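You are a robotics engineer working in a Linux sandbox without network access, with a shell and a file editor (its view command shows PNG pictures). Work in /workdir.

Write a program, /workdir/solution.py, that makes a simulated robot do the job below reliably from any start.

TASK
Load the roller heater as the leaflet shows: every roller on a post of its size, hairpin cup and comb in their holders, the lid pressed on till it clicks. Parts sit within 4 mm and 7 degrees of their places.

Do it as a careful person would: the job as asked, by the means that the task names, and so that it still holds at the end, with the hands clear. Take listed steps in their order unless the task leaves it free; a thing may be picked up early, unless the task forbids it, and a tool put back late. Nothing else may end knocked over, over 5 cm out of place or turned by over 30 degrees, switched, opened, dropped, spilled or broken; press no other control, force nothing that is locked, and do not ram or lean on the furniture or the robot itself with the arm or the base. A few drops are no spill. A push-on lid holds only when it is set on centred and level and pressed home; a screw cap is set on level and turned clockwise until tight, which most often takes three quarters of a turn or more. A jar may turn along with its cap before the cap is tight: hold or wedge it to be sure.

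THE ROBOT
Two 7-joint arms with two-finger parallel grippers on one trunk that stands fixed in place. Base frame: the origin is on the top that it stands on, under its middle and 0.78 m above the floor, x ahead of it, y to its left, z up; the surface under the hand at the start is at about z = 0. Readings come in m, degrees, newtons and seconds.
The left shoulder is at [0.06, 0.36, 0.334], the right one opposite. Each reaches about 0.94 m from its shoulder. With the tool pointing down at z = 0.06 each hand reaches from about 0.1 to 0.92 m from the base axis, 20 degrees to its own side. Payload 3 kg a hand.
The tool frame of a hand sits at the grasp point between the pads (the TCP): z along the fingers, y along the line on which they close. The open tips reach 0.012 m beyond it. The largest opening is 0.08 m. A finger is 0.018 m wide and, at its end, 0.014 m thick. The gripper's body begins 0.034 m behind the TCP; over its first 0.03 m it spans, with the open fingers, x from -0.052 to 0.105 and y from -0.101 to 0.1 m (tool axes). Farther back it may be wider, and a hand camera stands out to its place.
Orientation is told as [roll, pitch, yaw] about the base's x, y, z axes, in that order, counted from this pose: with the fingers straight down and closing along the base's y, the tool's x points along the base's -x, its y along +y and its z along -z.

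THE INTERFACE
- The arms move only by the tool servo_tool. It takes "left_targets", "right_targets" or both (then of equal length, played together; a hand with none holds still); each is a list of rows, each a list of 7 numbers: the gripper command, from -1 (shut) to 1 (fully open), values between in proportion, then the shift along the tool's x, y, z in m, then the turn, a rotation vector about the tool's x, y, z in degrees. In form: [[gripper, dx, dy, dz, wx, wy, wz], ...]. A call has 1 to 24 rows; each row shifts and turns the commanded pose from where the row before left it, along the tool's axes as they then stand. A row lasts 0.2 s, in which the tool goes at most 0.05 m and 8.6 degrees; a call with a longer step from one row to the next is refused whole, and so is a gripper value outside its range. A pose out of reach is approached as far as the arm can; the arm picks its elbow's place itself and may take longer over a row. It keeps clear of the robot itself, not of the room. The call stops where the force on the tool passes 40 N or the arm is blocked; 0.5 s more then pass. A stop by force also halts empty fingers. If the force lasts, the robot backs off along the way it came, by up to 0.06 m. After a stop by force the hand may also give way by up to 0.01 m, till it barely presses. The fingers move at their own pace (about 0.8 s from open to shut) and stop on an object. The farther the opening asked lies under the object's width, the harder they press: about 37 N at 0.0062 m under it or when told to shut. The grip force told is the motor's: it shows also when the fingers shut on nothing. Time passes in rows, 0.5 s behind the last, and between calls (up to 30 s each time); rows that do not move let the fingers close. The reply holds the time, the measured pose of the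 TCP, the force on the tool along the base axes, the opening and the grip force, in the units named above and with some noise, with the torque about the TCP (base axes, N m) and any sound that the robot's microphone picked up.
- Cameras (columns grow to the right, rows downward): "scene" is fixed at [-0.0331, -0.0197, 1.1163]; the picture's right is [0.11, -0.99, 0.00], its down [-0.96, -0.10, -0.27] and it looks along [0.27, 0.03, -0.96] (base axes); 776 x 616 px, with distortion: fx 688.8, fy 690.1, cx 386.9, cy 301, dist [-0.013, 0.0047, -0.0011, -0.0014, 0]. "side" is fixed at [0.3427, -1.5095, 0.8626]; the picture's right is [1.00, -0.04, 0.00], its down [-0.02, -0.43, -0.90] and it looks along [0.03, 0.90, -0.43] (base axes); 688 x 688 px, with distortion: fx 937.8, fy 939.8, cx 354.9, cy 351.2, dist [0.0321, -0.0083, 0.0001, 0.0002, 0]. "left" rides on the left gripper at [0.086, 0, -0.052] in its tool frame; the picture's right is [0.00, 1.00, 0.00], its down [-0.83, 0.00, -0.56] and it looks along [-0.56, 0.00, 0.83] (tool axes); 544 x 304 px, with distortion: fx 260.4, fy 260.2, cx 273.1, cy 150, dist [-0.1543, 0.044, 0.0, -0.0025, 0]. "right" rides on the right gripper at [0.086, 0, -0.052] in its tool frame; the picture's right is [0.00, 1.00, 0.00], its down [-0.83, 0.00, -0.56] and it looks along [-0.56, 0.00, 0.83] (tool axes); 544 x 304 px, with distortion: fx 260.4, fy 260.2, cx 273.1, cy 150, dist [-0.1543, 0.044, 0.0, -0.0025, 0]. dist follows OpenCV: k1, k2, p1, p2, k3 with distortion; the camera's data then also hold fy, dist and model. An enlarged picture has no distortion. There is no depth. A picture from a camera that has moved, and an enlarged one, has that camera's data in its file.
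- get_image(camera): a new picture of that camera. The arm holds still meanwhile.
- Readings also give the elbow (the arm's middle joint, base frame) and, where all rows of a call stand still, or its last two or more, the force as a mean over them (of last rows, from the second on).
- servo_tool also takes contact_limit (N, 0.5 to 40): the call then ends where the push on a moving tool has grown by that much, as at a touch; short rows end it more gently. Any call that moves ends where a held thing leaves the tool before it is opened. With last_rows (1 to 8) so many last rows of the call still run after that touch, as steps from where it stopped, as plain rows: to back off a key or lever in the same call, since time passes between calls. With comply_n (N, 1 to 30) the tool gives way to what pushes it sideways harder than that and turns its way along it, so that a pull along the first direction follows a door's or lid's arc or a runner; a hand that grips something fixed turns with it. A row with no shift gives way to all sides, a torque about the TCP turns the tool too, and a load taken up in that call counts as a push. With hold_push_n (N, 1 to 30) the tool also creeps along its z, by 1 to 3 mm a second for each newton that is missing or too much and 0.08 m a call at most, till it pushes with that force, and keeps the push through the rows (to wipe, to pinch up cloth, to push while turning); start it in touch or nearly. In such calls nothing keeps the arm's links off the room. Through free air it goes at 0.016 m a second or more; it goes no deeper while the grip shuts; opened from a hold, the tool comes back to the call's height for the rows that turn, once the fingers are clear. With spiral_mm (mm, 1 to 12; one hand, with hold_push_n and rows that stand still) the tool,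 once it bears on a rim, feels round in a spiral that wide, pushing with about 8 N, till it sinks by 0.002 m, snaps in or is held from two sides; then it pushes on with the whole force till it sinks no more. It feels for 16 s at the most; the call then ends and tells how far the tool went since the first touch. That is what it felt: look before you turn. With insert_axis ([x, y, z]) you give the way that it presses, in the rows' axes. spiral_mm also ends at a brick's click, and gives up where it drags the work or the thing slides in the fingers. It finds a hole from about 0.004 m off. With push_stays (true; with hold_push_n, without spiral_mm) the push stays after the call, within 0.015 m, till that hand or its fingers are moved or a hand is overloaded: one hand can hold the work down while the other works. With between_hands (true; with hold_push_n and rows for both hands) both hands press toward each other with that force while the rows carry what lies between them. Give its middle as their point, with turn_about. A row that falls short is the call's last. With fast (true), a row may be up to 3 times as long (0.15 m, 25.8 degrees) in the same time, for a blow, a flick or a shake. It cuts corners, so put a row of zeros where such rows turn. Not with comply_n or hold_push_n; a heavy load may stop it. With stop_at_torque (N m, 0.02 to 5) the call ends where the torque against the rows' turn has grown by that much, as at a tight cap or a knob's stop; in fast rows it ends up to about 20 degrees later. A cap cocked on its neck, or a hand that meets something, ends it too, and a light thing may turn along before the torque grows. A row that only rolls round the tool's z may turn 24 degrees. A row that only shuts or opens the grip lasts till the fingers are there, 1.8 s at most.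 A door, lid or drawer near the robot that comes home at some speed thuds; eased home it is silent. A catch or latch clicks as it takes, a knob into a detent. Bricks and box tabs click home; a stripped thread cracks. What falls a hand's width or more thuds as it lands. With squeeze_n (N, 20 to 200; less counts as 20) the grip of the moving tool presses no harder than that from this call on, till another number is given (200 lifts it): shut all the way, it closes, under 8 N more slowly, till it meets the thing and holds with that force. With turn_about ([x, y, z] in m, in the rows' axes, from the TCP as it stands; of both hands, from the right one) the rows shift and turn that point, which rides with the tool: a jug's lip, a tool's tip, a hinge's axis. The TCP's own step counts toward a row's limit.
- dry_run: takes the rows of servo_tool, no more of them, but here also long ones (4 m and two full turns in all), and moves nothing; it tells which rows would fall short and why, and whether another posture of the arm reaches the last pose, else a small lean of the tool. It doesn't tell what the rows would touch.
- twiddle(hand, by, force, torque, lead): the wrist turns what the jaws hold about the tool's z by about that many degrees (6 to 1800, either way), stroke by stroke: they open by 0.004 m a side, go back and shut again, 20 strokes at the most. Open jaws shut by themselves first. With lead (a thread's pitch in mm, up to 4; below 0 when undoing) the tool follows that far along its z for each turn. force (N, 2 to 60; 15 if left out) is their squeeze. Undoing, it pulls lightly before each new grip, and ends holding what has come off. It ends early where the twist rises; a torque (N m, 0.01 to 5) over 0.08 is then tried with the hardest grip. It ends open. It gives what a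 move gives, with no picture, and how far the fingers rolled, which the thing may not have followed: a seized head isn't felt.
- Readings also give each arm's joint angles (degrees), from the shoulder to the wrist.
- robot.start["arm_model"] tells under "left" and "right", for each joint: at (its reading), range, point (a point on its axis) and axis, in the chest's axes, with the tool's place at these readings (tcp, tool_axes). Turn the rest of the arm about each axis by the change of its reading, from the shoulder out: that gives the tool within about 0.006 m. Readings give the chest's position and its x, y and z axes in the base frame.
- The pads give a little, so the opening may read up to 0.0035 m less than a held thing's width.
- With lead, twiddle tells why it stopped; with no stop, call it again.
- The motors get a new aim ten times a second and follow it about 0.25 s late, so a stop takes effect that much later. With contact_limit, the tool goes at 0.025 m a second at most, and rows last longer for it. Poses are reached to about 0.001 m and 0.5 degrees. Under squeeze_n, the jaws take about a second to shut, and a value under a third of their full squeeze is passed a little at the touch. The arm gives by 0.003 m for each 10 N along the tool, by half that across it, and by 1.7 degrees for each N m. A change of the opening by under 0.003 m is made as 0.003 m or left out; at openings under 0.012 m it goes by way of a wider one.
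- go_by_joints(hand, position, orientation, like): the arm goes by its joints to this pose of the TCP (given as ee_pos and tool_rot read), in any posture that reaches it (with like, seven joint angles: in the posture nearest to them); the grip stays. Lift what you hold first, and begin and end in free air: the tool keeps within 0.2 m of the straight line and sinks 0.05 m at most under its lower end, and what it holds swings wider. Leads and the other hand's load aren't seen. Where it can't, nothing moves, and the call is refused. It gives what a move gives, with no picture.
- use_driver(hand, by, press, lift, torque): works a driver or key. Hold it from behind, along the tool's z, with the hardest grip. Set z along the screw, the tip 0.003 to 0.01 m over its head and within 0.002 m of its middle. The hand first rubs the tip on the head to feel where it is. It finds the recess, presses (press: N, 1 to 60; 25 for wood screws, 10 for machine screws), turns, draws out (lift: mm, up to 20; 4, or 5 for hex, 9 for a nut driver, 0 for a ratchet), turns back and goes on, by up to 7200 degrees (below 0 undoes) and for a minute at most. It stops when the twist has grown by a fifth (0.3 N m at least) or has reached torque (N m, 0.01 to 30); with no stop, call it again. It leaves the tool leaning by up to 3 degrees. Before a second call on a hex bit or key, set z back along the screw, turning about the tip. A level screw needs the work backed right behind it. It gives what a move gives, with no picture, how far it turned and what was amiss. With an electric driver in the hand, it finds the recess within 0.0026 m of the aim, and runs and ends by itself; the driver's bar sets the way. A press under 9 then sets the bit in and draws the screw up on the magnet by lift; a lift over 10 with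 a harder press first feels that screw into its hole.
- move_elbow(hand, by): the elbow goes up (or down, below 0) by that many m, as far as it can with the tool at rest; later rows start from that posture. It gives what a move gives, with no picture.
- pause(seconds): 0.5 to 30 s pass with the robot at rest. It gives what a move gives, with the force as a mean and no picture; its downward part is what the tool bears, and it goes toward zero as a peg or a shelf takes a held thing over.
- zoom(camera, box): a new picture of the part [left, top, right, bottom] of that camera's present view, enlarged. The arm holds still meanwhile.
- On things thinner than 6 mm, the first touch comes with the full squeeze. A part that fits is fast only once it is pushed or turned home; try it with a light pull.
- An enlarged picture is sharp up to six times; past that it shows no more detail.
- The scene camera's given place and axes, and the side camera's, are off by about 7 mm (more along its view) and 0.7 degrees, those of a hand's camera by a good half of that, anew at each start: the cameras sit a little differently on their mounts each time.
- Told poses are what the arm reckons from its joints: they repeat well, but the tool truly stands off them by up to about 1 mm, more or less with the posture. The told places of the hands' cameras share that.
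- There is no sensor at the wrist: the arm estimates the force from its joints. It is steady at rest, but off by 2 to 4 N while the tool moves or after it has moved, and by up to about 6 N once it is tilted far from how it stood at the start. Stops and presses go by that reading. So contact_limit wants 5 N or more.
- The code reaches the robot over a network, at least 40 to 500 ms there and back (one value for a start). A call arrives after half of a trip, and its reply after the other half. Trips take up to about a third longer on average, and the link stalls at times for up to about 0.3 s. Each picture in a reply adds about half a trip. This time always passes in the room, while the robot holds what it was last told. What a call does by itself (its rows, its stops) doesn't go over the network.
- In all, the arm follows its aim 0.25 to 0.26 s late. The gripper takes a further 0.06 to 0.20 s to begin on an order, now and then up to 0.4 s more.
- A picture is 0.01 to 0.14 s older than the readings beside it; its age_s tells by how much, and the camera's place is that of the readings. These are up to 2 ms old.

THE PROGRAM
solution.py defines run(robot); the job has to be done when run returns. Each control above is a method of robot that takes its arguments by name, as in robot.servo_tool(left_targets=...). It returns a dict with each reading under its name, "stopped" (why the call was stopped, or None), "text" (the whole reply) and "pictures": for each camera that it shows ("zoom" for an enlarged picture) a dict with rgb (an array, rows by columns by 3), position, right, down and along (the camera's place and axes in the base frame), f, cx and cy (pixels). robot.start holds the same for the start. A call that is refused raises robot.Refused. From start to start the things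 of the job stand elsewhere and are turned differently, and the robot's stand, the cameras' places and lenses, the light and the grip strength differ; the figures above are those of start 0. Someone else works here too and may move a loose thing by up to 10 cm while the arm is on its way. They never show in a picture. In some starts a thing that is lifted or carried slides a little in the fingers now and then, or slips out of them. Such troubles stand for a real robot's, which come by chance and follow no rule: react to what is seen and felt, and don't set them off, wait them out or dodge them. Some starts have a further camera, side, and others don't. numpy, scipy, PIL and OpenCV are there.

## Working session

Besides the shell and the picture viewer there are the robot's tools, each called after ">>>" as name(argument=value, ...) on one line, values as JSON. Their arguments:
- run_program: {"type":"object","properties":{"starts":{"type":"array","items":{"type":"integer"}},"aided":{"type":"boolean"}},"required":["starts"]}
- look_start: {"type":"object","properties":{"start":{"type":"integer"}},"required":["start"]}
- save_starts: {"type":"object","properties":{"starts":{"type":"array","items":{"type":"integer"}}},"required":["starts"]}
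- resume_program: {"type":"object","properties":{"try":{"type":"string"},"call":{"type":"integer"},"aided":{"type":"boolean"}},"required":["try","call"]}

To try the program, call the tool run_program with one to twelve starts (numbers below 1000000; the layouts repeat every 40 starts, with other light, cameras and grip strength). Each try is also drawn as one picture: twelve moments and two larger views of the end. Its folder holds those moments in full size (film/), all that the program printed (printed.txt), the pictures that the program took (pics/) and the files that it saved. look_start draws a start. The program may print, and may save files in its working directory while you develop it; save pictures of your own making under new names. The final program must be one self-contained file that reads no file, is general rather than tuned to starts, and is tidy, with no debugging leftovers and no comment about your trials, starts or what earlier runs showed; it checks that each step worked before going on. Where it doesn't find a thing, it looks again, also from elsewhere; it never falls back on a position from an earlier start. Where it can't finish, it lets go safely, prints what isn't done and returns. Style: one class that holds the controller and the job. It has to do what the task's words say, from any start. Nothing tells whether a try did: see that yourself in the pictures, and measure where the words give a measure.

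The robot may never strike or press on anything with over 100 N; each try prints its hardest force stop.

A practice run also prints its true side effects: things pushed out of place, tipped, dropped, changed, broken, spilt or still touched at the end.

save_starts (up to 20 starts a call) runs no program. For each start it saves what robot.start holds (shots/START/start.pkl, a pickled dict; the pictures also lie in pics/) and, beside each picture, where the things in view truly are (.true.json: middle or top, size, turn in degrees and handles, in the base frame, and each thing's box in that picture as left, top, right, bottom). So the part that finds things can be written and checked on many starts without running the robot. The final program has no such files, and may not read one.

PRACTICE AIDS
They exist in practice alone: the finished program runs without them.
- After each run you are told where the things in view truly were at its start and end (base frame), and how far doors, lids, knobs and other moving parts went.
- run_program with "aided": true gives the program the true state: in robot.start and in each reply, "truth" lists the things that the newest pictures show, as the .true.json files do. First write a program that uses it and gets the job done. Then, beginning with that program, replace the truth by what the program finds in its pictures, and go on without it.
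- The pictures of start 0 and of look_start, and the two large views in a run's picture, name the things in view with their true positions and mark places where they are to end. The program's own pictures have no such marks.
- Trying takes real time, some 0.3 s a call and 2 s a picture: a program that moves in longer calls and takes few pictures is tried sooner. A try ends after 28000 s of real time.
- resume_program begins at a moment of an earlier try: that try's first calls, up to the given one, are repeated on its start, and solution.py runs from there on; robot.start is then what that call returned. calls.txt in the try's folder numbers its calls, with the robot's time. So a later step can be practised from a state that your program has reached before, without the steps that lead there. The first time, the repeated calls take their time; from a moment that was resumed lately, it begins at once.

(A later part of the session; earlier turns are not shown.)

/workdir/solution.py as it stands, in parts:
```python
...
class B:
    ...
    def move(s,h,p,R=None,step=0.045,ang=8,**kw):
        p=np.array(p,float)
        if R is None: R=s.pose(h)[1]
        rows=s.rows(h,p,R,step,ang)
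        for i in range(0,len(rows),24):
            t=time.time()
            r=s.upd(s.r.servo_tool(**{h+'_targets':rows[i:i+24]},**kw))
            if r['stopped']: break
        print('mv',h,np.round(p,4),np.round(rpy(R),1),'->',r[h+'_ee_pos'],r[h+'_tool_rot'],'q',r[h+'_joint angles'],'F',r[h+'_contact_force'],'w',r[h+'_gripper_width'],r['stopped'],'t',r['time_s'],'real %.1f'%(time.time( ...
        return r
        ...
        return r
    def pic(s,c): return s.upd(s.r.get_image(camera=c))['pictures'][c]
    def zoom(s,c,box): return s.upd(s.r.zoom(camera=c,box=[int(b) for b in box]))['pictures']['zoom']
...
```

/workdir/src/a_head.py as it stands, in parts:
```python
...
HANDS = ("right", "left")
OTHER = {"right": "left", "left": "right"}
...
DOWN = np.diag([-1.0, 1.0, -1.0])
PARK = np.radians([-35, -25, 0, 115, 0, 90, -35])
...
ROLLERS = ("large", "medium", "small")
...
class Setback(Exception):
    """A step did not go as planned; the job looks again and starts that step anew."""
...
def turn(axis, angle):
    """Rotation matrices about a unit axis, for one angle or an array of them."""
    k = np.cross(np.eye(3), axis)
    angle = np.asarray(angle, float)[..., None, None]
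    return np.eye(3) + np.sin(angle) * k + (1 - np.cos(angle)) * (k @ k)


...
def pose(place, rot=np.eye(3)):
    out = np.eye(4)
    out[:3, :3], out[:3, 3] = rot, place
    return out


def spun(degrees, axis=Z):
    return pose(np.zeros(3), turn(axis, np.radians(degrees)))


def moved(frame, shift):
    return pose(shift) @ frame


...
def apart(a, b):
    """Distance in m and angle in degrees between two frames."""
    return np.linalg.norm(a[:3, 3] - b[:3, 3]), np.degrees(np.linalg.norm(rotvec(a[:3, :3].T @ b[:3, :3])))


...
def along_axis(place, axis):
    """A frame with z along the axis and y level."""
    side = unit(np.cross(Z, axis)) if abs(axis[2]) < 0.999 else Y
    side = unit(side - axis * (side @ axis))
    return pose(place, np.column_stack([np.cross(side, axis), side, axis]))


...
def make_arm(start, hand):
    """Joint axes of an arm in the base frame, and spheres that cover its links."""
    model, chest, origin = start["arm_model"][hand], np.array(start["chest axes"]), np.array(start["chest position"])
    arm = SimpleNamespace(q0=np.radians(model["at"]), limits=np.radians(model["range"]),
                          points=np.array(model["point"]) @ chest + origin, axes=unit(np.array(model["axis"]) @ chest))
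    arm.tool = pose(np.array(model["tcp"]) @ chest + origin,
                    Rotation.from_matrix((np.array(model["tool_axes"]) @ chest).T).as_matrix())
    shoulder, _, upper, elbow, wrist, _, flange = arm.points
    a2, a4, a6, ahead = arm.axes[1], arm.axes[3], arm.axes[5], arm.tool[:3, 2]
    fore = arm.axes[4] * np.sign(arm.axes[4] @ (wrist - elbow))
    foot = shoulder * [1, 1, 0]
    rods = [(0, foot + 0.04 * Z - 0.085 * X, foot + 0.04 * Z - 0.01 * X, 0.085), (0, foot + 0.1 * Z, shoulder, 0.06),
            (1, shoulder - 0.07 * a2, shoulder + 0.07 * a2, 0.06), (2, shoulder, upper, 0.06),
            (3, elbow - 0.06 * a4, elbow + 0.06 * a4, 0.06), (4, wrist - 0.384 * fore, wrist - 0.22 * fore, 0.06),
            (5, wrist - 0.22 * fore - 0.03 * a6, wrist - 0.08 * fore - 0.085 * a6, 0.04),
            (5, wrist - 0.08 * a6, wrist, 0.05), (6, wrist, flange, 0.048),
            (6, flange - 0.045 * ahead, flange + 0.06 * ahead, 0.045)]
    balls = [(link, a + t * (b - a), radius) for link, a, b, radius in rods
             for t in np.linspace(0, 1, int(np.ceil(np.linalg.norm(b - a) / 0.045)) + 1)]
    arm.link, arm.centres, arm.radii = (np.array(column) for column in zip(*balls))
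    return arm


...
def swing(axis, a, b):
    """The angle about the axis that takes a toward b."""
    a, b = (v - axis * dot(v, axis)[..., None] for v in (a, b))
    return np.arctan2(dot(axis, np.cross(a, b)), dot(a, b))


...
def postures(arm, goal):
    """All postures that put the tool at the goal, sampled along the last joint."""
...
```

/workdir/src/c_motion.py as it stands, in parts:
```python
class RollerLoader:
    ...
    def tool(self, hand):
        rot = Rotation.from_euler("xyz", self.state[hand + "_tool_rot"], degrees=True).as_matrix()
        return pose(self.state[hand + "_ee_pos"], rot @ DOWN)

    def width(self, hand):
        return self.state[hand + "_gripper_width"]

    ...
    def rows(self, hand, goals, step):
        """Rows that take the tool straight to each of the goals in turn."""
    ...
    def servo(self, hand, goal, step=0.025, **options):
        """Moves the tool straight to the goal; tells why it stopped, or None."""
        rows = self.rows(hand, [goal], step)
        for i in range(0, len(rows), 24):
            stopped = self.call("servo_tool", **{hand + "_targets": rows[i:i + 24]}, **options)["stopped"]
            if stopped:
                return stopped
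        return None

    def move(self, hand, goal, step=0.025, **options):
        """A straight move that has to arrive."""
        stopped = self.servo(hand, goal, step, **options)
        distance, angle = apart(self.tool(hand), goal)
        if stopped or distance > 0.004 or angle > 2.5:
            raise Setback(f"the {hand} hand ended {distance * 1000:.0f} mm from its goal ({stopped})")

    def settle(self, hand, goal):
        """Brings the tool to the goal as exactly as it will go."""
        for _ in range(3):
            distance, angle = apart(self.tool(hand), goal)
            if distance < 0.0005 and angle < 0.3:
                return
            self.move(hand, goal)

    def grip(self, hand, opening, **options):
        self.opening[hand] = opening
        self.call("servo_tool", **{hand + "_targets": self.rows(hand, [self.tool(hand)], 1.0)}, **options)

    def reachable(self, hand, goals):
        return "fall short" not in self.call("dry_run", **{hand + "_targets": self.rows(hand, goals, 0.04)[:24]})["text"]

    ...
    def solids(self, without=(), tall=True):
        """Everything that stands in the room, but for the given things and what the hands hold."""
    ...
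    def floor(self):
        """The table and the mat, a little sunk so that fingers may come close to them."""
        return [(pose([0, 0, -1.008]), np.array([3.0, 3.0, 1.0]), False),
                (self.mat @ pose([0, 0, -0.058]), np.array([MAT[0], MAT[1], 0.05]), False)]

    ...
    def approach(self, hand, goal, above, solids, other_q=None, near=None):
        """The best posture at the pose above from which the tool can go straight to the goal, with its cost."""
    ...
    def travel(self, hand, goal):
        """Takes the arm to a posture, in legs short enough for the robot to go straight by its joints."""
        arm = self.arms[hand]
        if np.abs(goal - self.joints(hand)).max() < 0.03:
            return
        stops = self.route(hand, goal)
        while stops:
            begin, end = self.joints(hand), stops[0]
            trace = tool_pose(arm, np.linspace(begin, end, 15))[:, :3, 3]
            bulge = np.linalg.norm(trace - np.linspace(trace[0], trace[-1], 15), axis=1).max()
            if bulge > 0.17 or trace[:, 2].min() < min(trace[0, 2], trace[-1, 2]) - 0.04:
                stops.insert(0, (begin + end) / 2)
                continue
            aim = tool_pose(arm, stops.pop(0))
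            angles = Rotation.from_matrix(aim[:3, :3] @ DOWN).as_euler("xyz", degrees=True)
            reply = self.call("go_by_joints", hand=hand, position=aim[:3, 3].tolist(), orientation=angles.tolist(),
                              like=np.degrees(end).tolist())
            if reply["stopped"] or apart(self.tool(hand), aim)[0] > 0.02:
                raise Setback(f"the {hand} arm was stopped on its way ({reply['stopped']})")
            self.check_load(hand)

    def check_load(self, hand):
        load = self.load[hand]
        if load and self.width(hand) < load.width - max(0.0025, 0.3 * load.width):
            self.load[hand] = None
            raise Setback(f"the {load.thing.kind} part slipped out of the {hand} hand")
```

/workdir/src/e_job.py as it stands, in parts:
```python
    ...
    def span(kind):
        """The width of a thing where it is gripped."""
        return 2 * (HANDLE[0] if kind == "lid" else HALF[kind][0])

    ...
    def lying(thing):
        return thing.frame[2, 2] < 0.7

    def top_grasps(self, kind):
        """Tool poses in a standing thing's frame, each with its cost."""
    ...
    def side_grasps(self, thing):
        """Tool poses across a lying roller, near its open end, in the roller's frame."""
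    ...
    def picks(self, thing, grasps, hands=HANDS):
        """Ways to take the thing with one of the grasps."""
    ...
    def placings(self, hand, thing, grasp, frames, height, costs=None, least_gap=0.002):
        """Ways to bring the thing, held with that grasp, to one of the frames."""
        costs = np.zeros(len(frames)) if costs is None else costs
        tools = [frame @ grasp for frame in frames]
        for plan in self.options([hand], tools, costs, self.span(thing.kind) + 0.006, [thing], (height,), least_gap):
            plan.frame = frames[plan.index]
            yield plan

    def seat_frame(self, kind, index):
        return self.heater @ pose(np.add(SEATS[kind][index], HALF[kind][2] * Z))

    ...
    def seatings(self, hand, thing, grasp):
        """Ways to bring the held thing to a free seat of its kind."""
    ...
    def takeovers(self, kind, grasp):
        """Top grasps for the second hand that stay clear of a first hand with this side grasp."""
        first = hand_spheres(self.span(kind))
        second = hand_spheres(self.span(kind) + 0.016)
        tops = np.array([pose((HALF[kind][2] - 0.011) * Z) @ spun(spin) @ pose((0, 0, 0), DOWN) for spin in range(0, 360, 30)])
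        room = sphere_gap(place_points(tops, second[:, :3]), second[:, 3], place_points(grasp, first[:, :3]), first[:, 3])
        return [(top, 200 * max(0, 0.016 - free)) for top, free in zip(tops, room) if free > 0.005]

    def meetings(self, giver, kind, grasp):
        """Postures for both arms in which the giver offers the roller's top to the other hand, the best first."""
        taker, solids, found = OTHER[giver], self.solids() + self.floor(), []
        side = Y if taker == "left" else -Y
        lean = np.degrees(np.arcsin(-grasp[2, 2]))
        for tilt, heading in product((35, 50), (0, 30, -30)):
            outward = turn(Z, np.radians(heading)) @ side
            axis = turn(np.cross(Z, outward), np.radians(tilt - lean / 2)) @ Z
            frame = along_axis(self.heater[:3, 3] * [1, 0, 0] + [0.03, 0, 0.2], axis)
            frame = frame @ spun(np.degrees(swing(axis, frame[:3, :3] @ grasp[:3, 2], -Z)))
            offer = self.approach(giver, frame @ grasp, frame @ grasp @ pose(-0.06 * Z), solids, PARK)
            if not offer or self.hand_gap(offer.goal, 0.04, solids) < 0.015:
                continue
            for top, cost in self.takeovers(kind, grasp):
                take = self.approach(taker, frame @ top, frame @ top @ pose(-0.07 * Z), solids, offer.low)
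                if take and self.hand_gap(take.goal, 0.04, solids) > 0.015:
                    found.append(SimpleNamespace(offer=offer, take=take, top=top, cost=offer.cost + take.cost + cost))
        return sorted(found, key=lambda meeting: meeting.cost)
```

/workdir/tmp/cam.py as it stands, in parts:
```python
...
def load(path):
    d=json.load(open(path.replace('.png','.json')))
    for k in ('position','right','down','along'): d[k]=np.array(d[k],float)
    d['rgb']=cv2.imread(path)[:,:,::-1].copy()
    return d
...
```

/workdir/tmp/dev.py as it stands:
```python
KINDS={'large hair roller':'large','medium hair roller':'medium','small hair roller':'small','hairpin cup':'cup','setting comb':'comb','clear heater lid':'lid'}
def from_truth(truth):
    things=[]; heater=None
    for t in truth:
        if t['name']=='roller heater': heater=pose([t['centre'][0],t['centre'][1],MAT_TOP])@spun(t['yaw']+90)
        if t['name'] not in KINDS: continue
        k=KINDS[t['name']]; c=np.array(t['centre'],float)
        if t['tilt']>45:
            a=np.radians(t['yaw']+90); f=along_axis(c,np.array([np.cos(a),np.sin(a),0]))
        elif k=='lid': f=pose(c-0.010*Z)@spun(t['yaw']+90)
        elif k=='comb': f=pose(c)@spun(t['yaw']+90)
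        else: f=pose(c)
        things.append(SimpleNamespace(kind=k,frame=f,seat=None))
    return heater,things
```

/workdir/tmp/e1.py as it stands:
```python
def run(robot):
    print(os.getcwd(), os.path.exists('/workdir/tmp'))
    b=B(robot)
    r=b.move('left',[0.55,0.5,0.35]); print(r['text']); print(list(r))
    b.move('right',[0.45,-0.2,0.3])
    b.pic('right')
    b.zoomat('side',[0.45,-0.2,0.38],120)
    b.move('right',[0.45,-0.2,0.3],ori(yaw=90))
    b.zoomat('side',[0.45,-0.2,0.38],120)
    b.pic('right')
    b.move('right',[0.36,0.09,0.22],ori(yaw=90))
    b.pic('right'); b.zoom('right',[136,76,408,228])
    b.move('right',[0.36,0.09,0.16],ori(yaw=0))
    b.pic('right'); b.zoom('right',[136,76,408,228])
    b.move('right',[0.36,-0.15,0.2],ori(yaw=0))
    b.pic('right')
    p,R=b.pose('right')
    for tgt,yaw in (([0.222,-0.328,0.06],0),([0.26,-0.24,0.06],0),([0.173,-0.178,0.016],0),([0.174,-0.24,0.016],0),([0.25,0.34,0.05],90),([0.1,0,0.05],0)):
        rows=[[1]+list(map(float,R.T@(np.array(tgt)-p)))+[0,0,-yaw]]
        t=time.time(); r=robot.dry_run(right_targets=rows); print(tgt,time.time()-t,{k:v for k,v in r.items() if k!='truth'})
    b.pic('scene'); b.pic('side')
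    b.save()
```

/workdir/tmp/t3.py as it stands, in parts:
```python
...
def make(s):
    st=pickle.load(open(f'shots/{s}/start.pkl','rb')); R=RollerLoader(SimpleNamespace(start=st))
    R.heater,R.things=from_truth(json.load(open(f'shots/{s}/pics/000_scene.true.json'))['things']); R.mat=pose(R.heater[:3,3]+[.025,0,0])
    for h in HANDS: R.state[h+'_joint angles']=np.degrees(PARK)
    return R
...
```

```bash
cd /workdir; python3 - <<'EOF'
s=open('/workdir/src/e_job.py').read()
s=s.replace("for tilt, heading in product((35, 50), (0, 30, -30)):","for tilt, heading, height in product((35, 50), (0, 30, -30), (0.2, 0.24)):")
s=s.replace("+ [0.03, 0, 0.2], axis)","+ [0.03, 0, height], axis)")
s=s.replace("cost=offer.cost + take.cost + cost))","cost=offer.cost + take.cost + cost + 10 * height))")
open('/workdir/src/e_job.py','w').write(s)
EOF
cat > tmp/x1.py <<'EOF'

import time, pickle
np.set_printoptions(precision=4,suppress=True,linewidth=200)
class Dev(RollerLoader):
    def call(self, control, **a):
        t=time.time(); r=super().call(control,**a)
        h=a.get('hand') or ('left' if 'left_targets' in a else 'right' if 'right_targets' in a else None)
        o={k:v for k,v in a.items() if 'targets' not in k and k not in('like','position','orientation','hand')}
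        if control=='dry_run': print('  dry',r['text'][:300])
        elif h: print(f"  {control[:5]} {h[0]} {o} t={r['time_s']} real={time.time()-t:.1f} p={r[h+'_ee_pos']} rot={r[h+'_tool_rot']} F={r[h+'_contact_force']} w={r[h+'_gripper_width']} g={r[h+'_grasp_force']} stop={r['stopped']}",[l for l in r['text'].split('\n') if 'sound' in l.lower() or 'click' in l.lower() or 'thud' in l.lower()])
        else: print(f"  {control} {o} real={time.time()-t:.1f}")
        return r
    def snap(self,cam,tag):
        r=self.call('get_image',camera=cam)
        self.shots.append(dict(tag=tag,cam=cam,pic=r['pictures'][cam],truth=r.get('truth'),tools={h:self.tool(h) for h in HANDS},w={h:self.width(h) for h in HANDS}))
        print('  SNAP',len(self.shots)-1,tag); return r
    def refresh(self,thing,r):
        H,T=from_truth(r['truth']); c=[t for t in T if t.kind==thing.kind]
        if not c: print('not in truth'); return None
        return min(c,key=lambda t:apart(t.frame,thing.frame)[0]).frame
    def take(self,thing,plan):
        h=plan.hand; print('TAKE',thing.kind,thing.frame[:3,3],h,'cost %.1f gap %.0f room %.0f'%(plan.cost,plan.gap*1e3,plan.room*1e3),np.degrees(plan.low).round())
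        self.travel(OTHER[h],PARK); self.grip(h,plan.opening); self.travel(h,plan.q)
        f=self.refresh(thing,self.snap(h,'hover '+thing.kind)); print('  truth shift',None if f is None else f[:3,3]-thing.frame[:3,3])
        self.reachable(h,[plan.goal])
        self.move(h,moved(plan.goal,0.04*Z)); f=self.refresh(thing,self.snap(h,'near '+thing.kind))
        if f is not None and apart(f,thing.frame)[0]>.003:
            print('MOVED',f[:3,3]-thing.frame[:3,3]); thing.frame=f; self.move(h,plan.above); raise Setback('moved')
        self.move(h,plan.goal,contact_limit=10); self.grip(h,0,squeeze_n=40)
        self.load[h]=SimpleNamespace(thing=thing,grip=np.linalg.inv(self.tool(h))@thing.frame,width=self.width(h))
        self.load[h].grip[1,3]=0
        self.move(h,plan.above); self.check_load(h)
    def put(self,h,plan,goal,push=7):
        thing=self.load[h].thing; print('PUT',thing.kind,goal[:3,3],'cost %.1f gap %.0f room %.0f'%(plan.cost,plan.gap*1e3,plan.room*1e3))
        self.travel(h,plan.q); r=self.snap(h,'over '+thing.kind)
        g=goal@np.linalg.inv(self.load[h].grip)
        self.settle(h,moved(g,(self.tool(h)[2,3]-g[2,3]-.015)*Z))
        self.servo(h,moved(g,-.004*Z),step=.005,contact_limit=push); print('  DEPTH',self.tool(h)[:3,3]-g[:3,3])
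        if thing.kind=='lid' and push>7:
            r=self.call('servo_tool',**{h+'_targets':self.rows(h,[self.tool(h)],1)*10},hold_push_n=28); print(r['text']); print('  DEPTH',self.tool(h)[:3,3]-g[:3,3])
        self.snap(h,'seated '+thing.kind)
        self.grip(h,self.span(thing.kind)+.006); self.load[h]=None; thing.frame=goal
        self.move(h,moved(self.tool(h),.06*Z)); r=self.snap(h,'after '+thing.kind); f=self.refresh(thing,r); print('  rel',None if f is None else (np.linalg.inv(self.heater)@f)[:3,3])
    def seat(self,h):
        t=self.load[h].thing; plan=next(self.seatings(h,t,np.linalg.inv(self.load[h].grip)))
        self.put(h,plan,self.seat_frame(t.kind,plan.seat)@spun(plan.spin),12 if t.kind=='lid' else 7); t.seat=plan.seat
    def hand_over(self,a,m):
        b=OTHER[a]; t=self.load[a].thing; print('MEET',m.cost,m.top[:3,0],np.degrees(m.offer.low).round(),np.degrees(m.take.low).round())
        self.travel(a,m.offer.low); self.grip(b,self.span(t.kind)+.016); self.travel(b,m.take.q)
        self.snap(a,'offer'); self.snap(b,'taker')
        f=self.tool(a)@self.load[a].grip
        for sp in range(0,360,30):
            print('  spin',sp,end=''); top=pose(.02*Z)@spun(sp)@pose((0,0,0),DOWN); self.reachable(b,[f@top@pose(-.07*Z),f@top])
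        self.move(b,f@m.top,contact_limit=10); self.snap('side','meet'); self.snap(b,'taker near'); self.grip(b,0,squeeze_n=40)
        self.load[b]=SimpleNamespace(thing=t,grip=np.linalg.inv(m.top),width=self.width(b))
        self.grip(a,self.span(t.kind)+.016); self.load[a]=None
        self.move(a,self.tool(a)@pose(-.06*Z)); self.travel(a,PARK); return b
    def look(self):
        for h in HANDS: self.travel(h,PARK)
        r=self.snap('scene','survey'); return r
    def job(self):
        self.shots=[]
        self.heater,self.things=from_truth(self.state['truth']); self.mat=pose(self.heater[:3,3]+[.025,0,0])
        for h in HANDS: self.move(h,moved(self.tool(h),[-.08,0,.1]),.045)
        self.look()
        for kind in (*ROLLERS,'cup','comb','lid'):
            for t in sorted([t for t in self.things if t.kind==kind],key=self.lying):
              for attempt in range(3):
                try:
                    if kind=='comb' and attempt==0:
                        lid=[x for x in self.things if x.kind=='lid'][0]; p=next(self.picks(lid,self.top_grasps('lid'))); self.take(lid,p)
                        goal=moved(lid.frame,.05*X); pl=next(self.placings(p.hand,lid,p.grasp,[goal],.04)); self.put(p.hand,pl,goal)
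                    if self.lying(t):
                        good=[(g,c+min(x[1] for x in k)) for g,c in self.side_grasps(t) for k in [self.takeovers(kind,g)] if k]
                        p=next(self.picks(t,good)); m=self.meetings(p.hand,kind,p.grasp)[0]; self.take(t,p); h=self.hand_over(p.hand,m)
                    else:
                        p=next(self.picks(t,self.top_grasps(kind))); self.take(t,p); h=p.hand
                    self.seat(h); break
                except Setback as e:
                    print('SETBACK',e)
                    if 'moved' not in str(e): raise
            self.look()
def run(robot):
    d=Dev(robot)
    try: d.job()
    finally: pickle.dump(d.shots,open('shots.pkl','wb'))
EOF
cat src/a_head.py src/c_motion.py src/e_job.py tmp/dev.py tmp/x1.py > solution.py; timeout 100 python3 tmp/t3.py 7
```

```text
7 large [ 0.26  -0.249] standing l cost 1.8 gap 25 room 21 q [71, 39, 1, 106, -1, 36, -3] lean 0
7 medium [ 0.172 -0.159] top->-1 76/132  l cost 5.3 gap 9 room 15 q [75, 33, 1, 127, -1, 20, 67] lean -0 cam 1 meet 0 None
7 small [ 0.195 -0.298] standing l cost 2.6 gap 38 room 26 q [45, 53, 39, 95, -42, 48, -3] lean 0
   t 5.3
```

>>> run_program(starts=[7], aided=true)

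```text
start 7: the program crashed; ended at 172 s after 111 calls; force stops 0; side effects: none; picture: runs/008_start7/film.png
truly, at the start (base frame, m): roller heater middle [0.345, 0.09, 0.052], turned -90.0 degrees; large hair roller middle [0.26, -0.249, 0.04], turned -90.0 degrees; large hair roller middle [0.332, -0.105, 0.04], turned -90.0 degrees; large hair roller middle [0.404, -0.177, 0.04], turned -90.0 degrees; large hair roller middle [0.476, -0.105, 0.04], turned -90.0 degrees; medium hair roller middle [0.26, -0.105, 0.04], turned -90.0 degrees; medium hair roller middle [0.172, -0.159, 0.016], turned 80.0 degrees; medium hair roller middle [0.476, -0.177, 0.04], turned -90.0 degrees; small hair roller middle [0.26, -0.177, 0.04], turned -90.0 degrees; small hair roller middle [0.195, -0.298, 0.031], turned 8.0 degrees; small hair roller middle [0.404, -0.105, 0.04], turned -90.0 degrees; hairpin cup middle [0.404, -0.249, 0.032], turned -90.0 degrees; setting comb middle [0.26, 0.37, 0.029], turned -90.0 degrees; clear heater lid middle [0.405, 0.392, 0.062], turned -90.0 degrees; leaflet middle [0.66, 0.09, 0.133], turned -90.0 degrees; iron heat dial middle [0.495, -0.435, 0.085], turned to 0.0 degrees (shut 0.0, open 270.0)
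truly, at the end (base frame, m): roller heater middle [0.345, 0.09, 0.052], turned -90.0 degrees; large hair roller middle [0.26, -0.249, 0.04], turned -90.0 degrees; large hair roller middle [0.417, 0.184, 0.081], turned -90.0 degrees; large hair roller middle [0.417, 0.122, 0.081], turned -75.0 degrees; large hair roller middle [0.417, 0.059, 0.081], turned -106.0 degrees; medium hair roller middle [0.363, 0.183, 0.081], turned -45.0 degrees; medium hair roller middle [0.172, -0.159, 0.016], turned 80.0 degrees; medium hair roller middle [0.364, 0.127, 0.081], turned 16.0 degrees; small hair roller middle [0.26, -0.177, 0.04], turned -90.0 degrees; small hair roller middle [0.195, -0.298, 0.031], turned 8.0 degrees; small hair roller middle [0.404, -0.105, 0.04], turned -90.0 degrees; hairpin cup middle [0.404, -0.249, 0.032], turned -90.0 degrees; setting comb middle [0.26, 0.37, 0.029], turned -90.0 degrees; clear heater lid middle [0.405, 0.392, 0.062], turned -90.0 degrees; green felt board middle [0.375, 0.09, 0.011], turned -90.0 degrees; leaflet middle [0.66, 0.09, 0.133], turned -90.0 degrees
truly, parts that move: iron heat dial turns from 0 (shut) to 270 (open) degrees: 0 at the start, 0 to 0 on the way, 0 at the end; case lid turns from 0 (shut) to 102 (open) degrees: 102 at the start, 102 to 102 on the way, 102 at the end
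 0.1, 30.0] F=[1.0, 0.2, 0.7] w=0.0487 g=0.1 stop=None []
  get_image {'camera': 'right'} real=0.5
  SNAP 23 near medium
  servo r {'contact_limit': 10} t=154.8 real=1.5 p=[0.4761, -0.1775, 0.0606] rot=[0.0, 0.0, 30.0] F=[1.1, -0.3, -0.1] w=0.0487 g=0.1 stop=None []
  servo r {'squeeze_n': 40} t=156.0 real=1.0 p=[0.4761, -0.1775, 0.061] rot=[0.0, 0.0, 30.0] F=[-0.2, 0.5, 0.2] w=0.0319 g=24.5 stop=None []
  servo r {} t=157.8 real=2.0 p=[0.4754, -0.1775, 0.1698] rot=[0.0, 0.1, 30.0] F=[-0.4, -1.3, -3.4] w=0.0319 g=24.3 stop=None []
PUT medium [0.363 0.126 0.081] cost 3.0 gap 12 room 5
  go_by r {} t=160.0 real=2.2 p=[0.4493, -0.0223, 0.207] rot=[0.2, -0.4, 82.1] F=[1.3, -1.1, -2.3] w=0.0319 g=24.0 stop=None []
  go_by r {} t=161.8 real=1.9 p=[0.3635, 0.1266, 0.1801] rot=[0.1, 0.0, 135.0] F=[1.8, 1.2, -2.9] w=0.0319 g=24.0 stop=None []
  get_image {'camera': 'right'} real=0.7
  SNAP 24 over medium
  servo r {} t=163.2 real=1.2 p=[0.3628, 0.1252, 0.1651] rot=[0.1, 0.0, 134.9] F=[-0.2, 1.2, -1.7] w=0.0319 g=23.9 stop=None []
  servo r {} t=164.2 real=1.1 p=[0.3633, 0.1259, 0.1649] rot=[0.1, 0.0, 134.9] F=[0.4, 0.1, -1.7] w=0.0319 g=24.3 stop=None []
  servo r {'contact_limit': 7} t=168.1 real=4.7 p=[0.3633, 0.1263, 0.1019] rot=[-0.2, -0.3, 135.4] F=[-0.3, 1.1, 0.3] w=0.0319 g=24.3 stop=stopped in row 14 (right hand): the force on the tool changed by as much as was asked; the commanded pose now lies on the row's line, as far along as the tool got []
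  DEPTH [ 0.0002  0.0004 -0.0001]
  get_image {'camera': 'right'} real=1.2
  SNAP 25 seated medium
  servo r {} t=169.7 real=1.8 p=[0.3634, 0.1263, 0.1019] rot=[-0.4, 0.0, 135.4] F=[0.0, 1.2, -0.2] w=0.0378 g=0.1 stop=None []
  servo r {} t=171.1 real=0.9 p=[0.3631, 0.1259, 0.1616] rot=[-0.4, 0.0, 135.4] F=[0.6, 0.1, -3.7] w=0.0378 g=0.0 stop=None []
  get_image {'camera': 'right'} real=0.6
  SNAP 26 after medium
  rel [0.019 0.037 0.072]
Traceback (most recent call last):
  File "solution.py", line 701, in run
    try: d.job()
         ~~~~~^^
  File "solution.py", line 691, in job
    p=next(self.picks(t,good)); m=self.meetings(p.hand,kind,p.grasp)[0]; self.take(t,p); h=self.hand_over(p.hand,m)
                                  ~~~~~~~~~~~~~~~~~~~~~~~~~~~~~~~~~~^^^
IndexError: list index out of range
```

```bash
cd /workdir; cut -c1-200 runs/008_start7/printed.txt | grep -v get_image | head -70
```

```text
  servo r {} t=1.4 real=0.9 p=[0.4923, -0.3429, 0.458] rot=[0.0, 0.0, 0.0] F=[0.7, 0.6, -1.8] w=0.08 g=0.0 stop=None []
  servo l {} t=2.8 real=0.9 p=[0.5597, 0.1775, 0.437] rot=[0.0, -0.2, 0.0] F=[-0.5, 0.6, 0.2] w=0.08 g=0.1 stop=None []
  go_by r {} t=5.0 real=1.3 p=[0.3985, -0.5975, 0.5308] rot=[0.1, 0.0, 0.0] F=[1.9, 2.0, -0.2] w=0.08 g=0.1 stop=None []
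  go_by l {} t=8.1 real=1.9 p=[0.3994, 0.5967, 0.5309] rot=[0.0, 0.2, 0.1] F=[-1.0, 0.5, 1.5] w=0.08 g=0.1 stop=None []
  SNAP 0 survey
TAKE large [ 0.26  -0.249  0.04 ] left cost 1.8 gap 25 room 21 [ 71.  39.   1. 106.  -1.  36.  -3.]
  servo l {} t=12.8 real=2.4 p=[0.3984, 0.597, 0.5308] rot=[0.0, 0.2, 0.1] F=[-0.8, 0.9, 1.2] w=0.0561 g=0.1 stop=None []
  go_by l {} t=15.3 real=1.6 p=[0.594, 0.1816, 0.378] rot=[0.2, 0.1, -37.2] F=[-1.7, 2.1, -0.9] w=0.0561 g=0.0 stop=None []
SETBACK go_by_joints was refused: it found no way there; nothing moved
TAKE large [ 0.26  -0.249  0.04 ] left cost 1.8 gap 25 room 21 [ 71.  39.   1. 106.  -1.  36.  -3.]
  servo l {} t=18.5 real=1.6 p=[0.594, 0.1826, 0.378] rot=[0.2, 0.1, -37.2] F=[-2.3, 1.9, -0.9] w=0.0561 g=0.1 stop=None []
SETBACK go_by_joints was refused: it found no way there; nothing moved
TAKE large [ 0.26  -0.249  0.04 ] left cost 1.8 gap 25 room 21 [ 71.  39.   1. 106.  -1.  36.  -3.]
  servo l {} t=21.9 real=1.6 p=[0.594, 0.1826, 0.3781] rot=[0.2, 0.1, -37.2] F=[-2.1, 1.8, -0.9] w=0.0561 g=0.1 stop=None []
SETBACK go_by_joints was refused: it found no way there; nothing moved
TAKE large [ 0.332 -0.105  0.04 ] right cost 1.8 gap 15 room 18 [ 44.  10.  -1. 160.   1.  10. -18.]
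  go_by l {} t=25.9 real=2.4 p=[0.3983, 0.597, 0.5307] rot=[-0.2, -0.1, 0.2] F=[-2.1, 2.0, 0.3] w=0.0561 g=0.0 stop=None []
  servo r {} t=27.3 real=0.9 p=[0.3986, -0.5973, 0.5307] rot=[0.0, 0.1, 0.0] F=[1.0, 2.2, 0.2] w=0.0561 g=0.0 stop=None []
  go_by r {} t=30.5 real=2.3 p=[0.332, -0.1046, 0.1698] rot=[0.1, 0.0, 59.7] F=[0.9, -1.3, -1.1] w=0.0561 g=0.0 stop=None []
  SNAP 1 hover large
  truth shift [0. 0. 0.]
  dry every row is in reach
  servo r {} t=32.7 real=0.9 p=[0.3319, -0.1055, 0.0996] rot=[0.0, 0.1, 60.0] F=[2.0, 0.9, -0.4] w=0.0561 g=0.0 stop=None []
  SNAP 2 near large
  servo r {'contact_limit': 10} t=35.5 real=1.7 p=[0.332, -0.1052, 0.06] rot=[0.0, 0.1, 60.0] F=[1.3, -0.1, 0.9] w=0.0561 g=0.2 stop=None []
  servo r {'squeeze_n': 40} t=37.4 real=2.1 p=[0.332, -0.1052, 0.0601] rot=[-0.1, 0.0, 60.3] F=[1.1, -0.1, 1.1] w=0.0397 g=23.9 stop=None []
  servo r {} t=39.5 real=2.2 p=[0.3316, -0.1049, 0.1709] rot=[-0.1, -0.1, 60.0] F=[-0.3, -1.0, 0.0] w=0.0397 g=23.5 stop=None []
PUT large [0.417 0.183 0.081] cost 2.5 gap 13 room 8
  go_by r {} t=42.6 real=2.9 p=[0.4164, 0.1829, 0.1795] rot=[-0.2, 0.1, 60.4] F=[1.2, 0.0, -2.1] w=0.0397 g=24.4 stop=None []
  SNAP 3 over large
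  servo r {} t=44.0 real=1.3 p=[0.4177, 0.1828, 0.1643] rot=[-0.1, -0.3, 60.3] F=[1.0, -0.9, -1.2] w=0.0397 g=23.7 stop=None []
  servo r {} t=45.0 real=0.9 p=[0.4164, 0.1826, 0.164] rot=[-0.2, 0.3, 60.3] F=[1.5, 0.1, -2.6] w=0.0397 g=23.7 stop=None []
  servo r {} t=46.0 real=1.2 p=[0.4169, 0.183, 0.1651] rot=[0.0, -0.3, 60.3] F=[1.9, -0.2, -2.7] w=0.0397 g=23.9 stop=None []
  servo r {'contact_limit': 7} t=49.8 real=3.7 p=[0.417, 0.1839, 0.1009] rot=[-0.2, 0.2, 60.3] F=[1.4, 0.2, -1.2] w=0.0397 g=24.1 stop=stopped in row 14 (right hand): the force on the tool changed by 
  DEPTH [ 0.0001  0.001  -0.0002]
  SNAP 4 seated large
  servo r {} t=51.5 real=1.4 p=[0.4167, 0.1834, 0.1008] rot=[-0.2, 0.2, 60.3] F=[1.9, 0.5, -1.1] w=0.0456 g=0.0 stop=None []
  servo r {} t=52.9 real=0.9 p=[0.417, 0.1825, 0.1604] rot=[-0.2, 0.2, 60.3] F=[0.4, 0.4, -1.7] w=0.0456 g=0.0 stop=None []
  SNAP 5 after large
  rel [0.072 0.094 0.072]
TAKE large [ 0.404 -0.177  0.04 ] right cost 1.7 gap 21 room 18 [ 29.  12.  -1. 157.   1.  11. -18.]
  servo r {} t=55.9 real=1.6 p=[0.4172, 0.1827, 0.1604] rot=[-0.2, 0.2, 60.3] F=[0.5, 0.5, -1.6] w=0.0558 g=0.0 stop=None []
  go_by r {} t=58.5 real=2.0 p=[0.4043, -0.1777, 0.1697] rot=[-0.2, 0.0, 45.0] F=[0.6, -0.2, -1.1] w=0.0558 g=0.1 stop=None []
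  SNAP 6 hover large
  truth shift [0. 0. 0.]
  dry every row is in reach
  servo r {} t=60.6 real=0.9 p=[0.403, -0.1765, 0.1003] rot=[0.1, 0.0, 45.1] F=[-0.2, -0.7, -0.5] w=0.0558 g=0.1 stop=None []
  SNAP 7 near large
  servo r {'contact_limit': 10} t=63.5 real=1.7 p=[0.4044, -0.1765, 0.0601] rot=[0.1, -0.1, 45.1] F=[2.2, -0.9, -1.7] w=0.0558 g=0.1 stop=None []
  servo r {'squeeze_n': 40} t=65.4 real=3.3 p=[0.4045, -0.1765, 0.0602] rot=[0.1, -0.1, 45.1] F=[2.2, -0.9, -1.7] w=0.0394 g=24.2 stop=None []
  servo r {} t=67.2 real=2.3 p=[0.4043, -0.177, 0.1701] rot=[0.1, -0.1, 45.1] F=[0.9, 1.3, -4.0] w=0.0394 g=24.2 stop=None []
PUT large [0.417 0.121 0.081] cost 2.5 gap 13 room 8
  go_by r {} t=69.8 real=3.3 p=[0.4171, 0.1212, 0.1789] rot=[0.1, -0.1, 60.2] F=[1.8, 0.8, -3.4] w=0.0394 g=24.1 stop=None []
  SNAP 8 over large
  servo r {} t=71.2 real=1.4 p=[0.4175, 0.1215, 0.1638] rot=[0.1, -0.1, 60.1] F=[2.0, 2.9, 0.8] w=0.0394 g=24.3 stop=None []
  servo r {'contact_limit': 7} t=75.0 real=4.5 p=[0.4175, 0.1225, 0.1008] rot=[0.1, -0.1, 60.2] F=[2.1, -0.1, 0.0] w=0.0394 g=24.0 stop=stopped in row 14 (right hand): the force on the tool changed by
  DEPTH [ 0.0001  0.0009 -0.0004]
  SNAP 9 seated large
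  servo r {} t=76.7 real=1.5 p=[0.4175, 0.1225, 0.1008] rot=[0.1, -0.1, 60.1] F=[2.1, 0.1, -0.6] w=0.0456 g=0.1 stop=None []
  servo r {} t=78.1 real=0.8 p=[0.4178, 0.1212, 0.161] rot=[0.1, -0.1, 60.1] F=[1.7, 2.1, -3.8] w=0.0456 g=0.1 stop=None []
  SNAP 10 after large
  rel [0.072 0.032 0.072]
TAKE large [ 0.476 -0.105  0.04 ] right cost 1.8 gap 13 room 18 [ 30.  21.   1. 139.  -1.  20. -28.]
  servo r {} t=81.0 real=1.6 p=[0.4181, 0.1222, 0.1614] rot=[0.1, -0.1, 60.1] F=[1.4, 1.6, -3.2] w=0.0555 g=0.0 stop=None []
  go_by r {} t=83.4 real=1.7 p=[0.4764, -0.1041, 0.1699] rot=[0.2, -0.1, 60.1] F=[0.7, 0.7, -2.0] w=0.0555 g=0.0 stop=None []
  SNAP 11 hover large
  truth shift [0. 0. 0.]
  dry every row is in reach
  servo r {} t=85.5 real=1.0 p=[0.4754, -0.105, 0.1005] rot=[-0.2, -0.1, 60.2] F=[0.7, -0.5, -0.7] w=0.0555 g=0.0 stop=None []
  SNAP 12 near large
```

View /workdir/runs/008_start7/film.png

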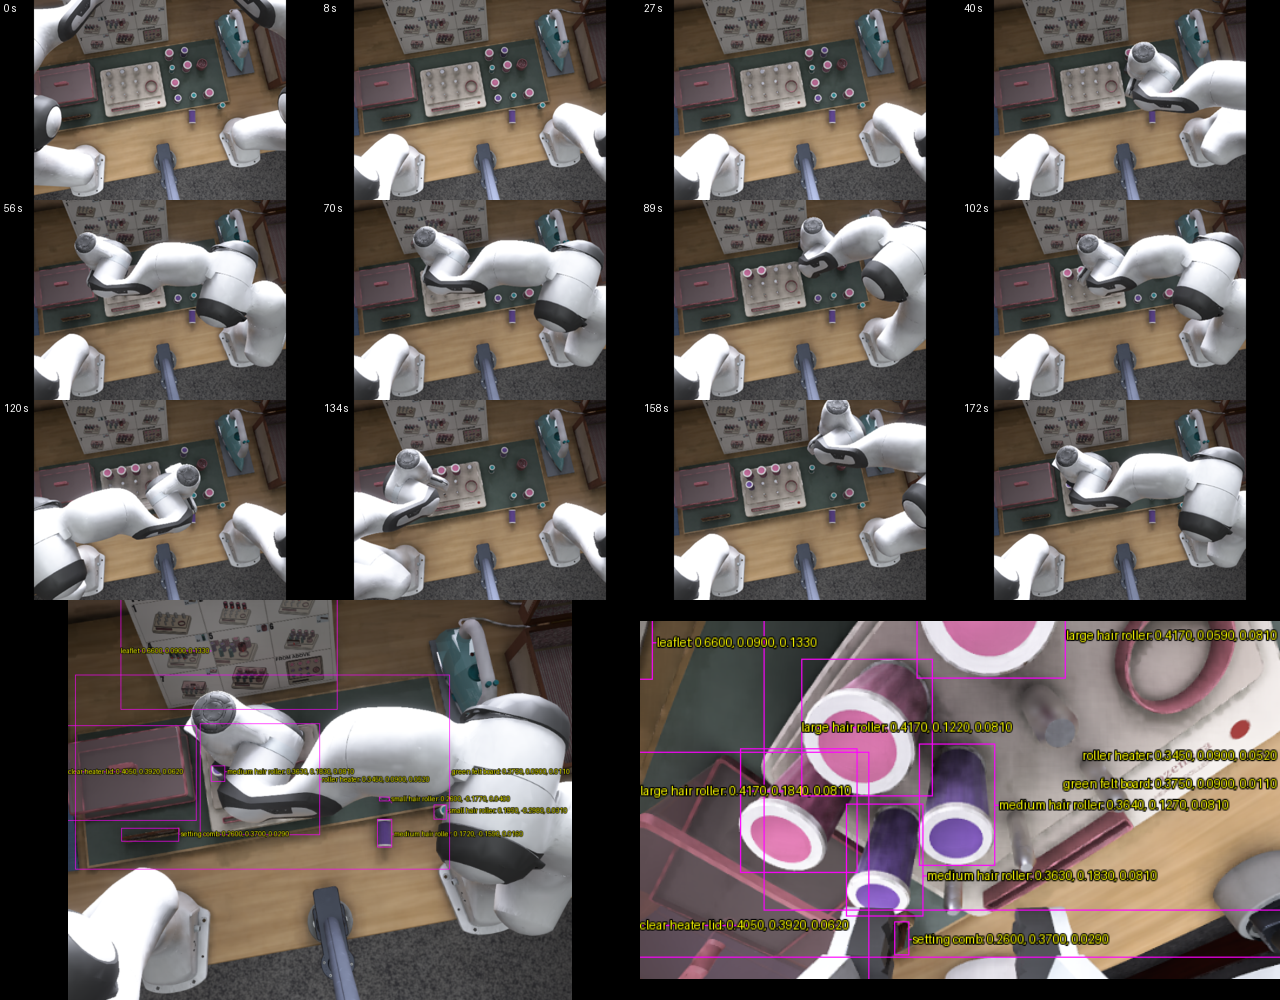

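```bash
cd /workdir; cat > tmp/t4.py <<'EOF'
import sys; sys.argv=sys.argv[:1]; __name__='x'; exec(open('tmp/t3.py').read())
R=make(7); t=[t for t in R.things if R.lying(t)][0]; print(t.frame)
G=R.side_grasps(t)
for g,c in G[:22]:
    k=R.takeovers('medium',g); print('lean %.0f cam %.1f'%(np.degrees(np.arcsin(-g[2,2])),g[2,0]),(t.frame@g)[:3,2],(t.frame@g)[:3,0],np.linalg.det(g[:3,:3]),len(k),[round(x[1],1) for x in k])
g=[g for g,c in G if abs(g[2,2])<.01 and g[2,0]<0][0]
giver='left'; side=-Y; solids=R.solids()+R.floor()
axis=turn(np.cross(Z,side),np.radians(45))@Z
frame=along_axis(np.array([.375,0,.24]),axis); frame=frame@spun(np.degrees(swing(axis,frame[:3,:3]@g[:3,2],-Z)))
print(frame@g); q=postures(R.arms[giver],frame@g); print(len(q)); 
o=R.approach(giver,frame@g,frame@g@pose(-.06*Z),solids,PARK); print(o)
EOF
python3 tmp/t4.py
```

```text
[[-0.    -0.174 -0.985  0.172]
 [ 0.    -0.985  0.174 -0.159]
 [-1.     0.     0.     0.016]
 [ 0.     0.     0.     1.   ]]
lean 45 cam 0.7 [ 0.696 -0.123 -0.707] [-0.696  0.123 -0.707] 0.999999999998 0 []
lean 36 cam 0.8 [ 0.579 -0.102 -0.809] [-0.797  0.14  -0.588] 0.9999999999980002 0 []
lean 27 cam 0.9 [ 0.447 -0.079 -0.891] [-0.877  0.155 -0.454] 0.9999999999980002 0 []
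lean 18 cam 1.0 [ 0.304 -0.054 -0.951] [-0.937  0.165 -0.309] 0.999999999998 0 []
lean 9 cam 1.0 [ 0.154 -0.027 -0.988] [-0.973  0.172 -0.156] 0.9999999999980002 0 []
lean -0 cam 1.0 [ 0.  0. -1.] [-0.985  0.174  0.   ] 0.999999999998 2 [np.float64(2.0), np.float64(2.0)]
lean -9 cam 1.0 [-0.154  0.027 -0.988] [-0.973  0.172  0.156] 0.9999999999980002 2 [np.float64(1.7), np.float64(1.7)]
lean -18 cam 1.0 [-0.304  0.054 -0.951] [-0.937  0.165  0.309] 0.999999999998 5 [np.float64(1.0), np.float64(0.5), np.float64(0.7), np.float64(0.5), np.float64(1.0)]
lean -27 cam 0.9 [-0.447  0.079 -0.891] [-0.877  0.155  0.454] 0.9999999999980002 9 [np.float64(0.6), np.float64(0.3), np.float64(0.3), np.float64(0.6), np.float64(0.8), np.float64(0.6), np.float64(0.3), np.float64(0.3), np.float64(0.6)]
lean -36 cam 0.8 [-0.579  0.102 -0.809] [-0.797  0.14   0.588] 0.9999999999980002 12 [np.float64(0.9), np.float64(0.6), 0, np.float64(0.4), 0, np.float64(0.6), np.float64(0.9), np.float64(0.6), 0, np.float64(0.4), 0, np.float64(0.6)]
lean -45 cam 0.7 [-0.696  0.123 -0.707] [-0.696  0.123  0.707] 0.999999999998 12 [np.float64(0.9), np.float64(0.5), 0, 0, 0, np.float64(0.5), np.float64(0.9), np.float64(0.5), 0, 0, 0, np.float64(0.5)]
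lean 45 cam -0.7 [ 0.696 -0.123 -0.707] [ 0.696 -0.123  0.707] 0.999999999998 0 []
lean 36 cam -0.8 [ 0.579 -0.102 -0.809] [ 0.797 -0.14   0.588] 0.9999999999980002 0 []
lean 27 cam -0.9 [ 0.447 -0.079 -0.891] [ 0.877 -0.155  0.454] 0.9999999999980002 1 [np.float64(1.7)]
lean 18 cam -1.0 [ 0.304 -0.054 -0.951] [ 0.937 -0.165  0.309] 0.999999999998 6 [np.float64(1.2), np.float64(1.9), np.float64(1.9), np.float64(1.0), np.float64(1.9), np.float64(1.9)]
lean 9 cam -1.0 [ 0.154 -0.027 -0.988] [ 0.973 -0.172  0.156] 0.9999999999980002 6 [np.float64(0.8), np.float64(0.9), np.float64(0.9), np.float64(0.7), np.float64(0.9), np.float64(0.9)]
lean -0 cam -1.0 [ 0.  0. -1.] [ 0.985 -0.174  0.   ] 0.999999999998 10 [np.float64(0.4), np.float64(0.6), np.float64(1.7), np.float64(1.7), np.float64(0.6), np.float64(0.4), np.float64(0.6), np.float64(1.7), np.float64(1.7), np.float64(0.6)]
lean -9 cam -1.0 [-0.154  0.027 -0.988] [ 0.973 -0.172 -0.156] 0.9999999999980002 12 [np.float64(0.5), np.float64(0.4), np.float64(0.0), np.float64(0.6), np.float64(0.0), np.float64(0.4), np.float64(0.5), np.float64(0.4), np.float64(0.0), np.float64(0.6), np.float64(0.0), np.float64(0.4)]
lean -18 cam -1.0 [-0.304  0.054 -0.951] [ 0.937 -0.165 -0.309] 0.999999999998 12 [np.float64(0.7), np.float64(0.5), 0, 0, 0, np.float64(0.5), np.float64(0.7), np.float64(0.5), 0, 0, 0, np.float64(0.5)]
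lean -27 cam -0.9 [-0.447  0.079 -0.891] [ 0.877 -0.155 -0.454] 0.9999999999980002 12 [np.float64(0.8), np.float64(0.6), 0, 0, 0, np.float64(0.6), np.float64(0.8), np.float64(0.6), 0, 0, 0, np.float64(0.6)]
lean -36 cam -0.8 [-0.579  0.102 -0.809] [ 0.797 -0.14  -0.588] 0.9999999999980002 12 [np.float64(0.9), np.float64(0.6), 0, 0, 0, np.float64(0.6), np.float64(0.9), np.float64(0.6), 0, 0, 0, np.float64(0.6)]
lean -45 cam -0.7 [-0.696  0.123 -0.707] [ 0.696 -0.123 -0.707] 0.999999999998 12 [np.float64(0.9), np.float64(0.5), 0, 0, 0, np.float64(0.5), np.float64(0.9), np.float64(0.5), 0, 0, 0, np.float64(0.5)]
[[-0.     1.     0.     0.375]
 [ 0.707  0.    -0.707  0.012]
 [-0.707 -0.    -0.707  0.229]
 [ 0.     0.     0.     1.   ]]
88
namespace(hand='left', goal=array([[-0.   ,  1.   ,  0.   ,  0.375],
       [ 0.707,  0.   , -0.707,  0.012],
       [-0.707, -0.   , -0.707,  0.229],
       [ 0.   ,  0.   ,  0.   ,  1.   ]]), above=array([[-0.   ,  1.   ,  0.   ,  0.375],
       [ 0.707,  0.   , -0.707,  0.054],
       [-0.707, -0.   , -0.707,  0.272],
       [ 0.   ,  0.   ,  0.   ,  1.   ]]), q=array([ 1.701, -0.748, -1.172,  2.842, -0.027,  0.202, -1.052]), low=array([ 2.061, -0.674, -1.434,  2.787,  0.026,  0.011, -1.09 ]), cost=np.float64(2.1463793443632815), room=np.float64(0.11657257092079021))
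```

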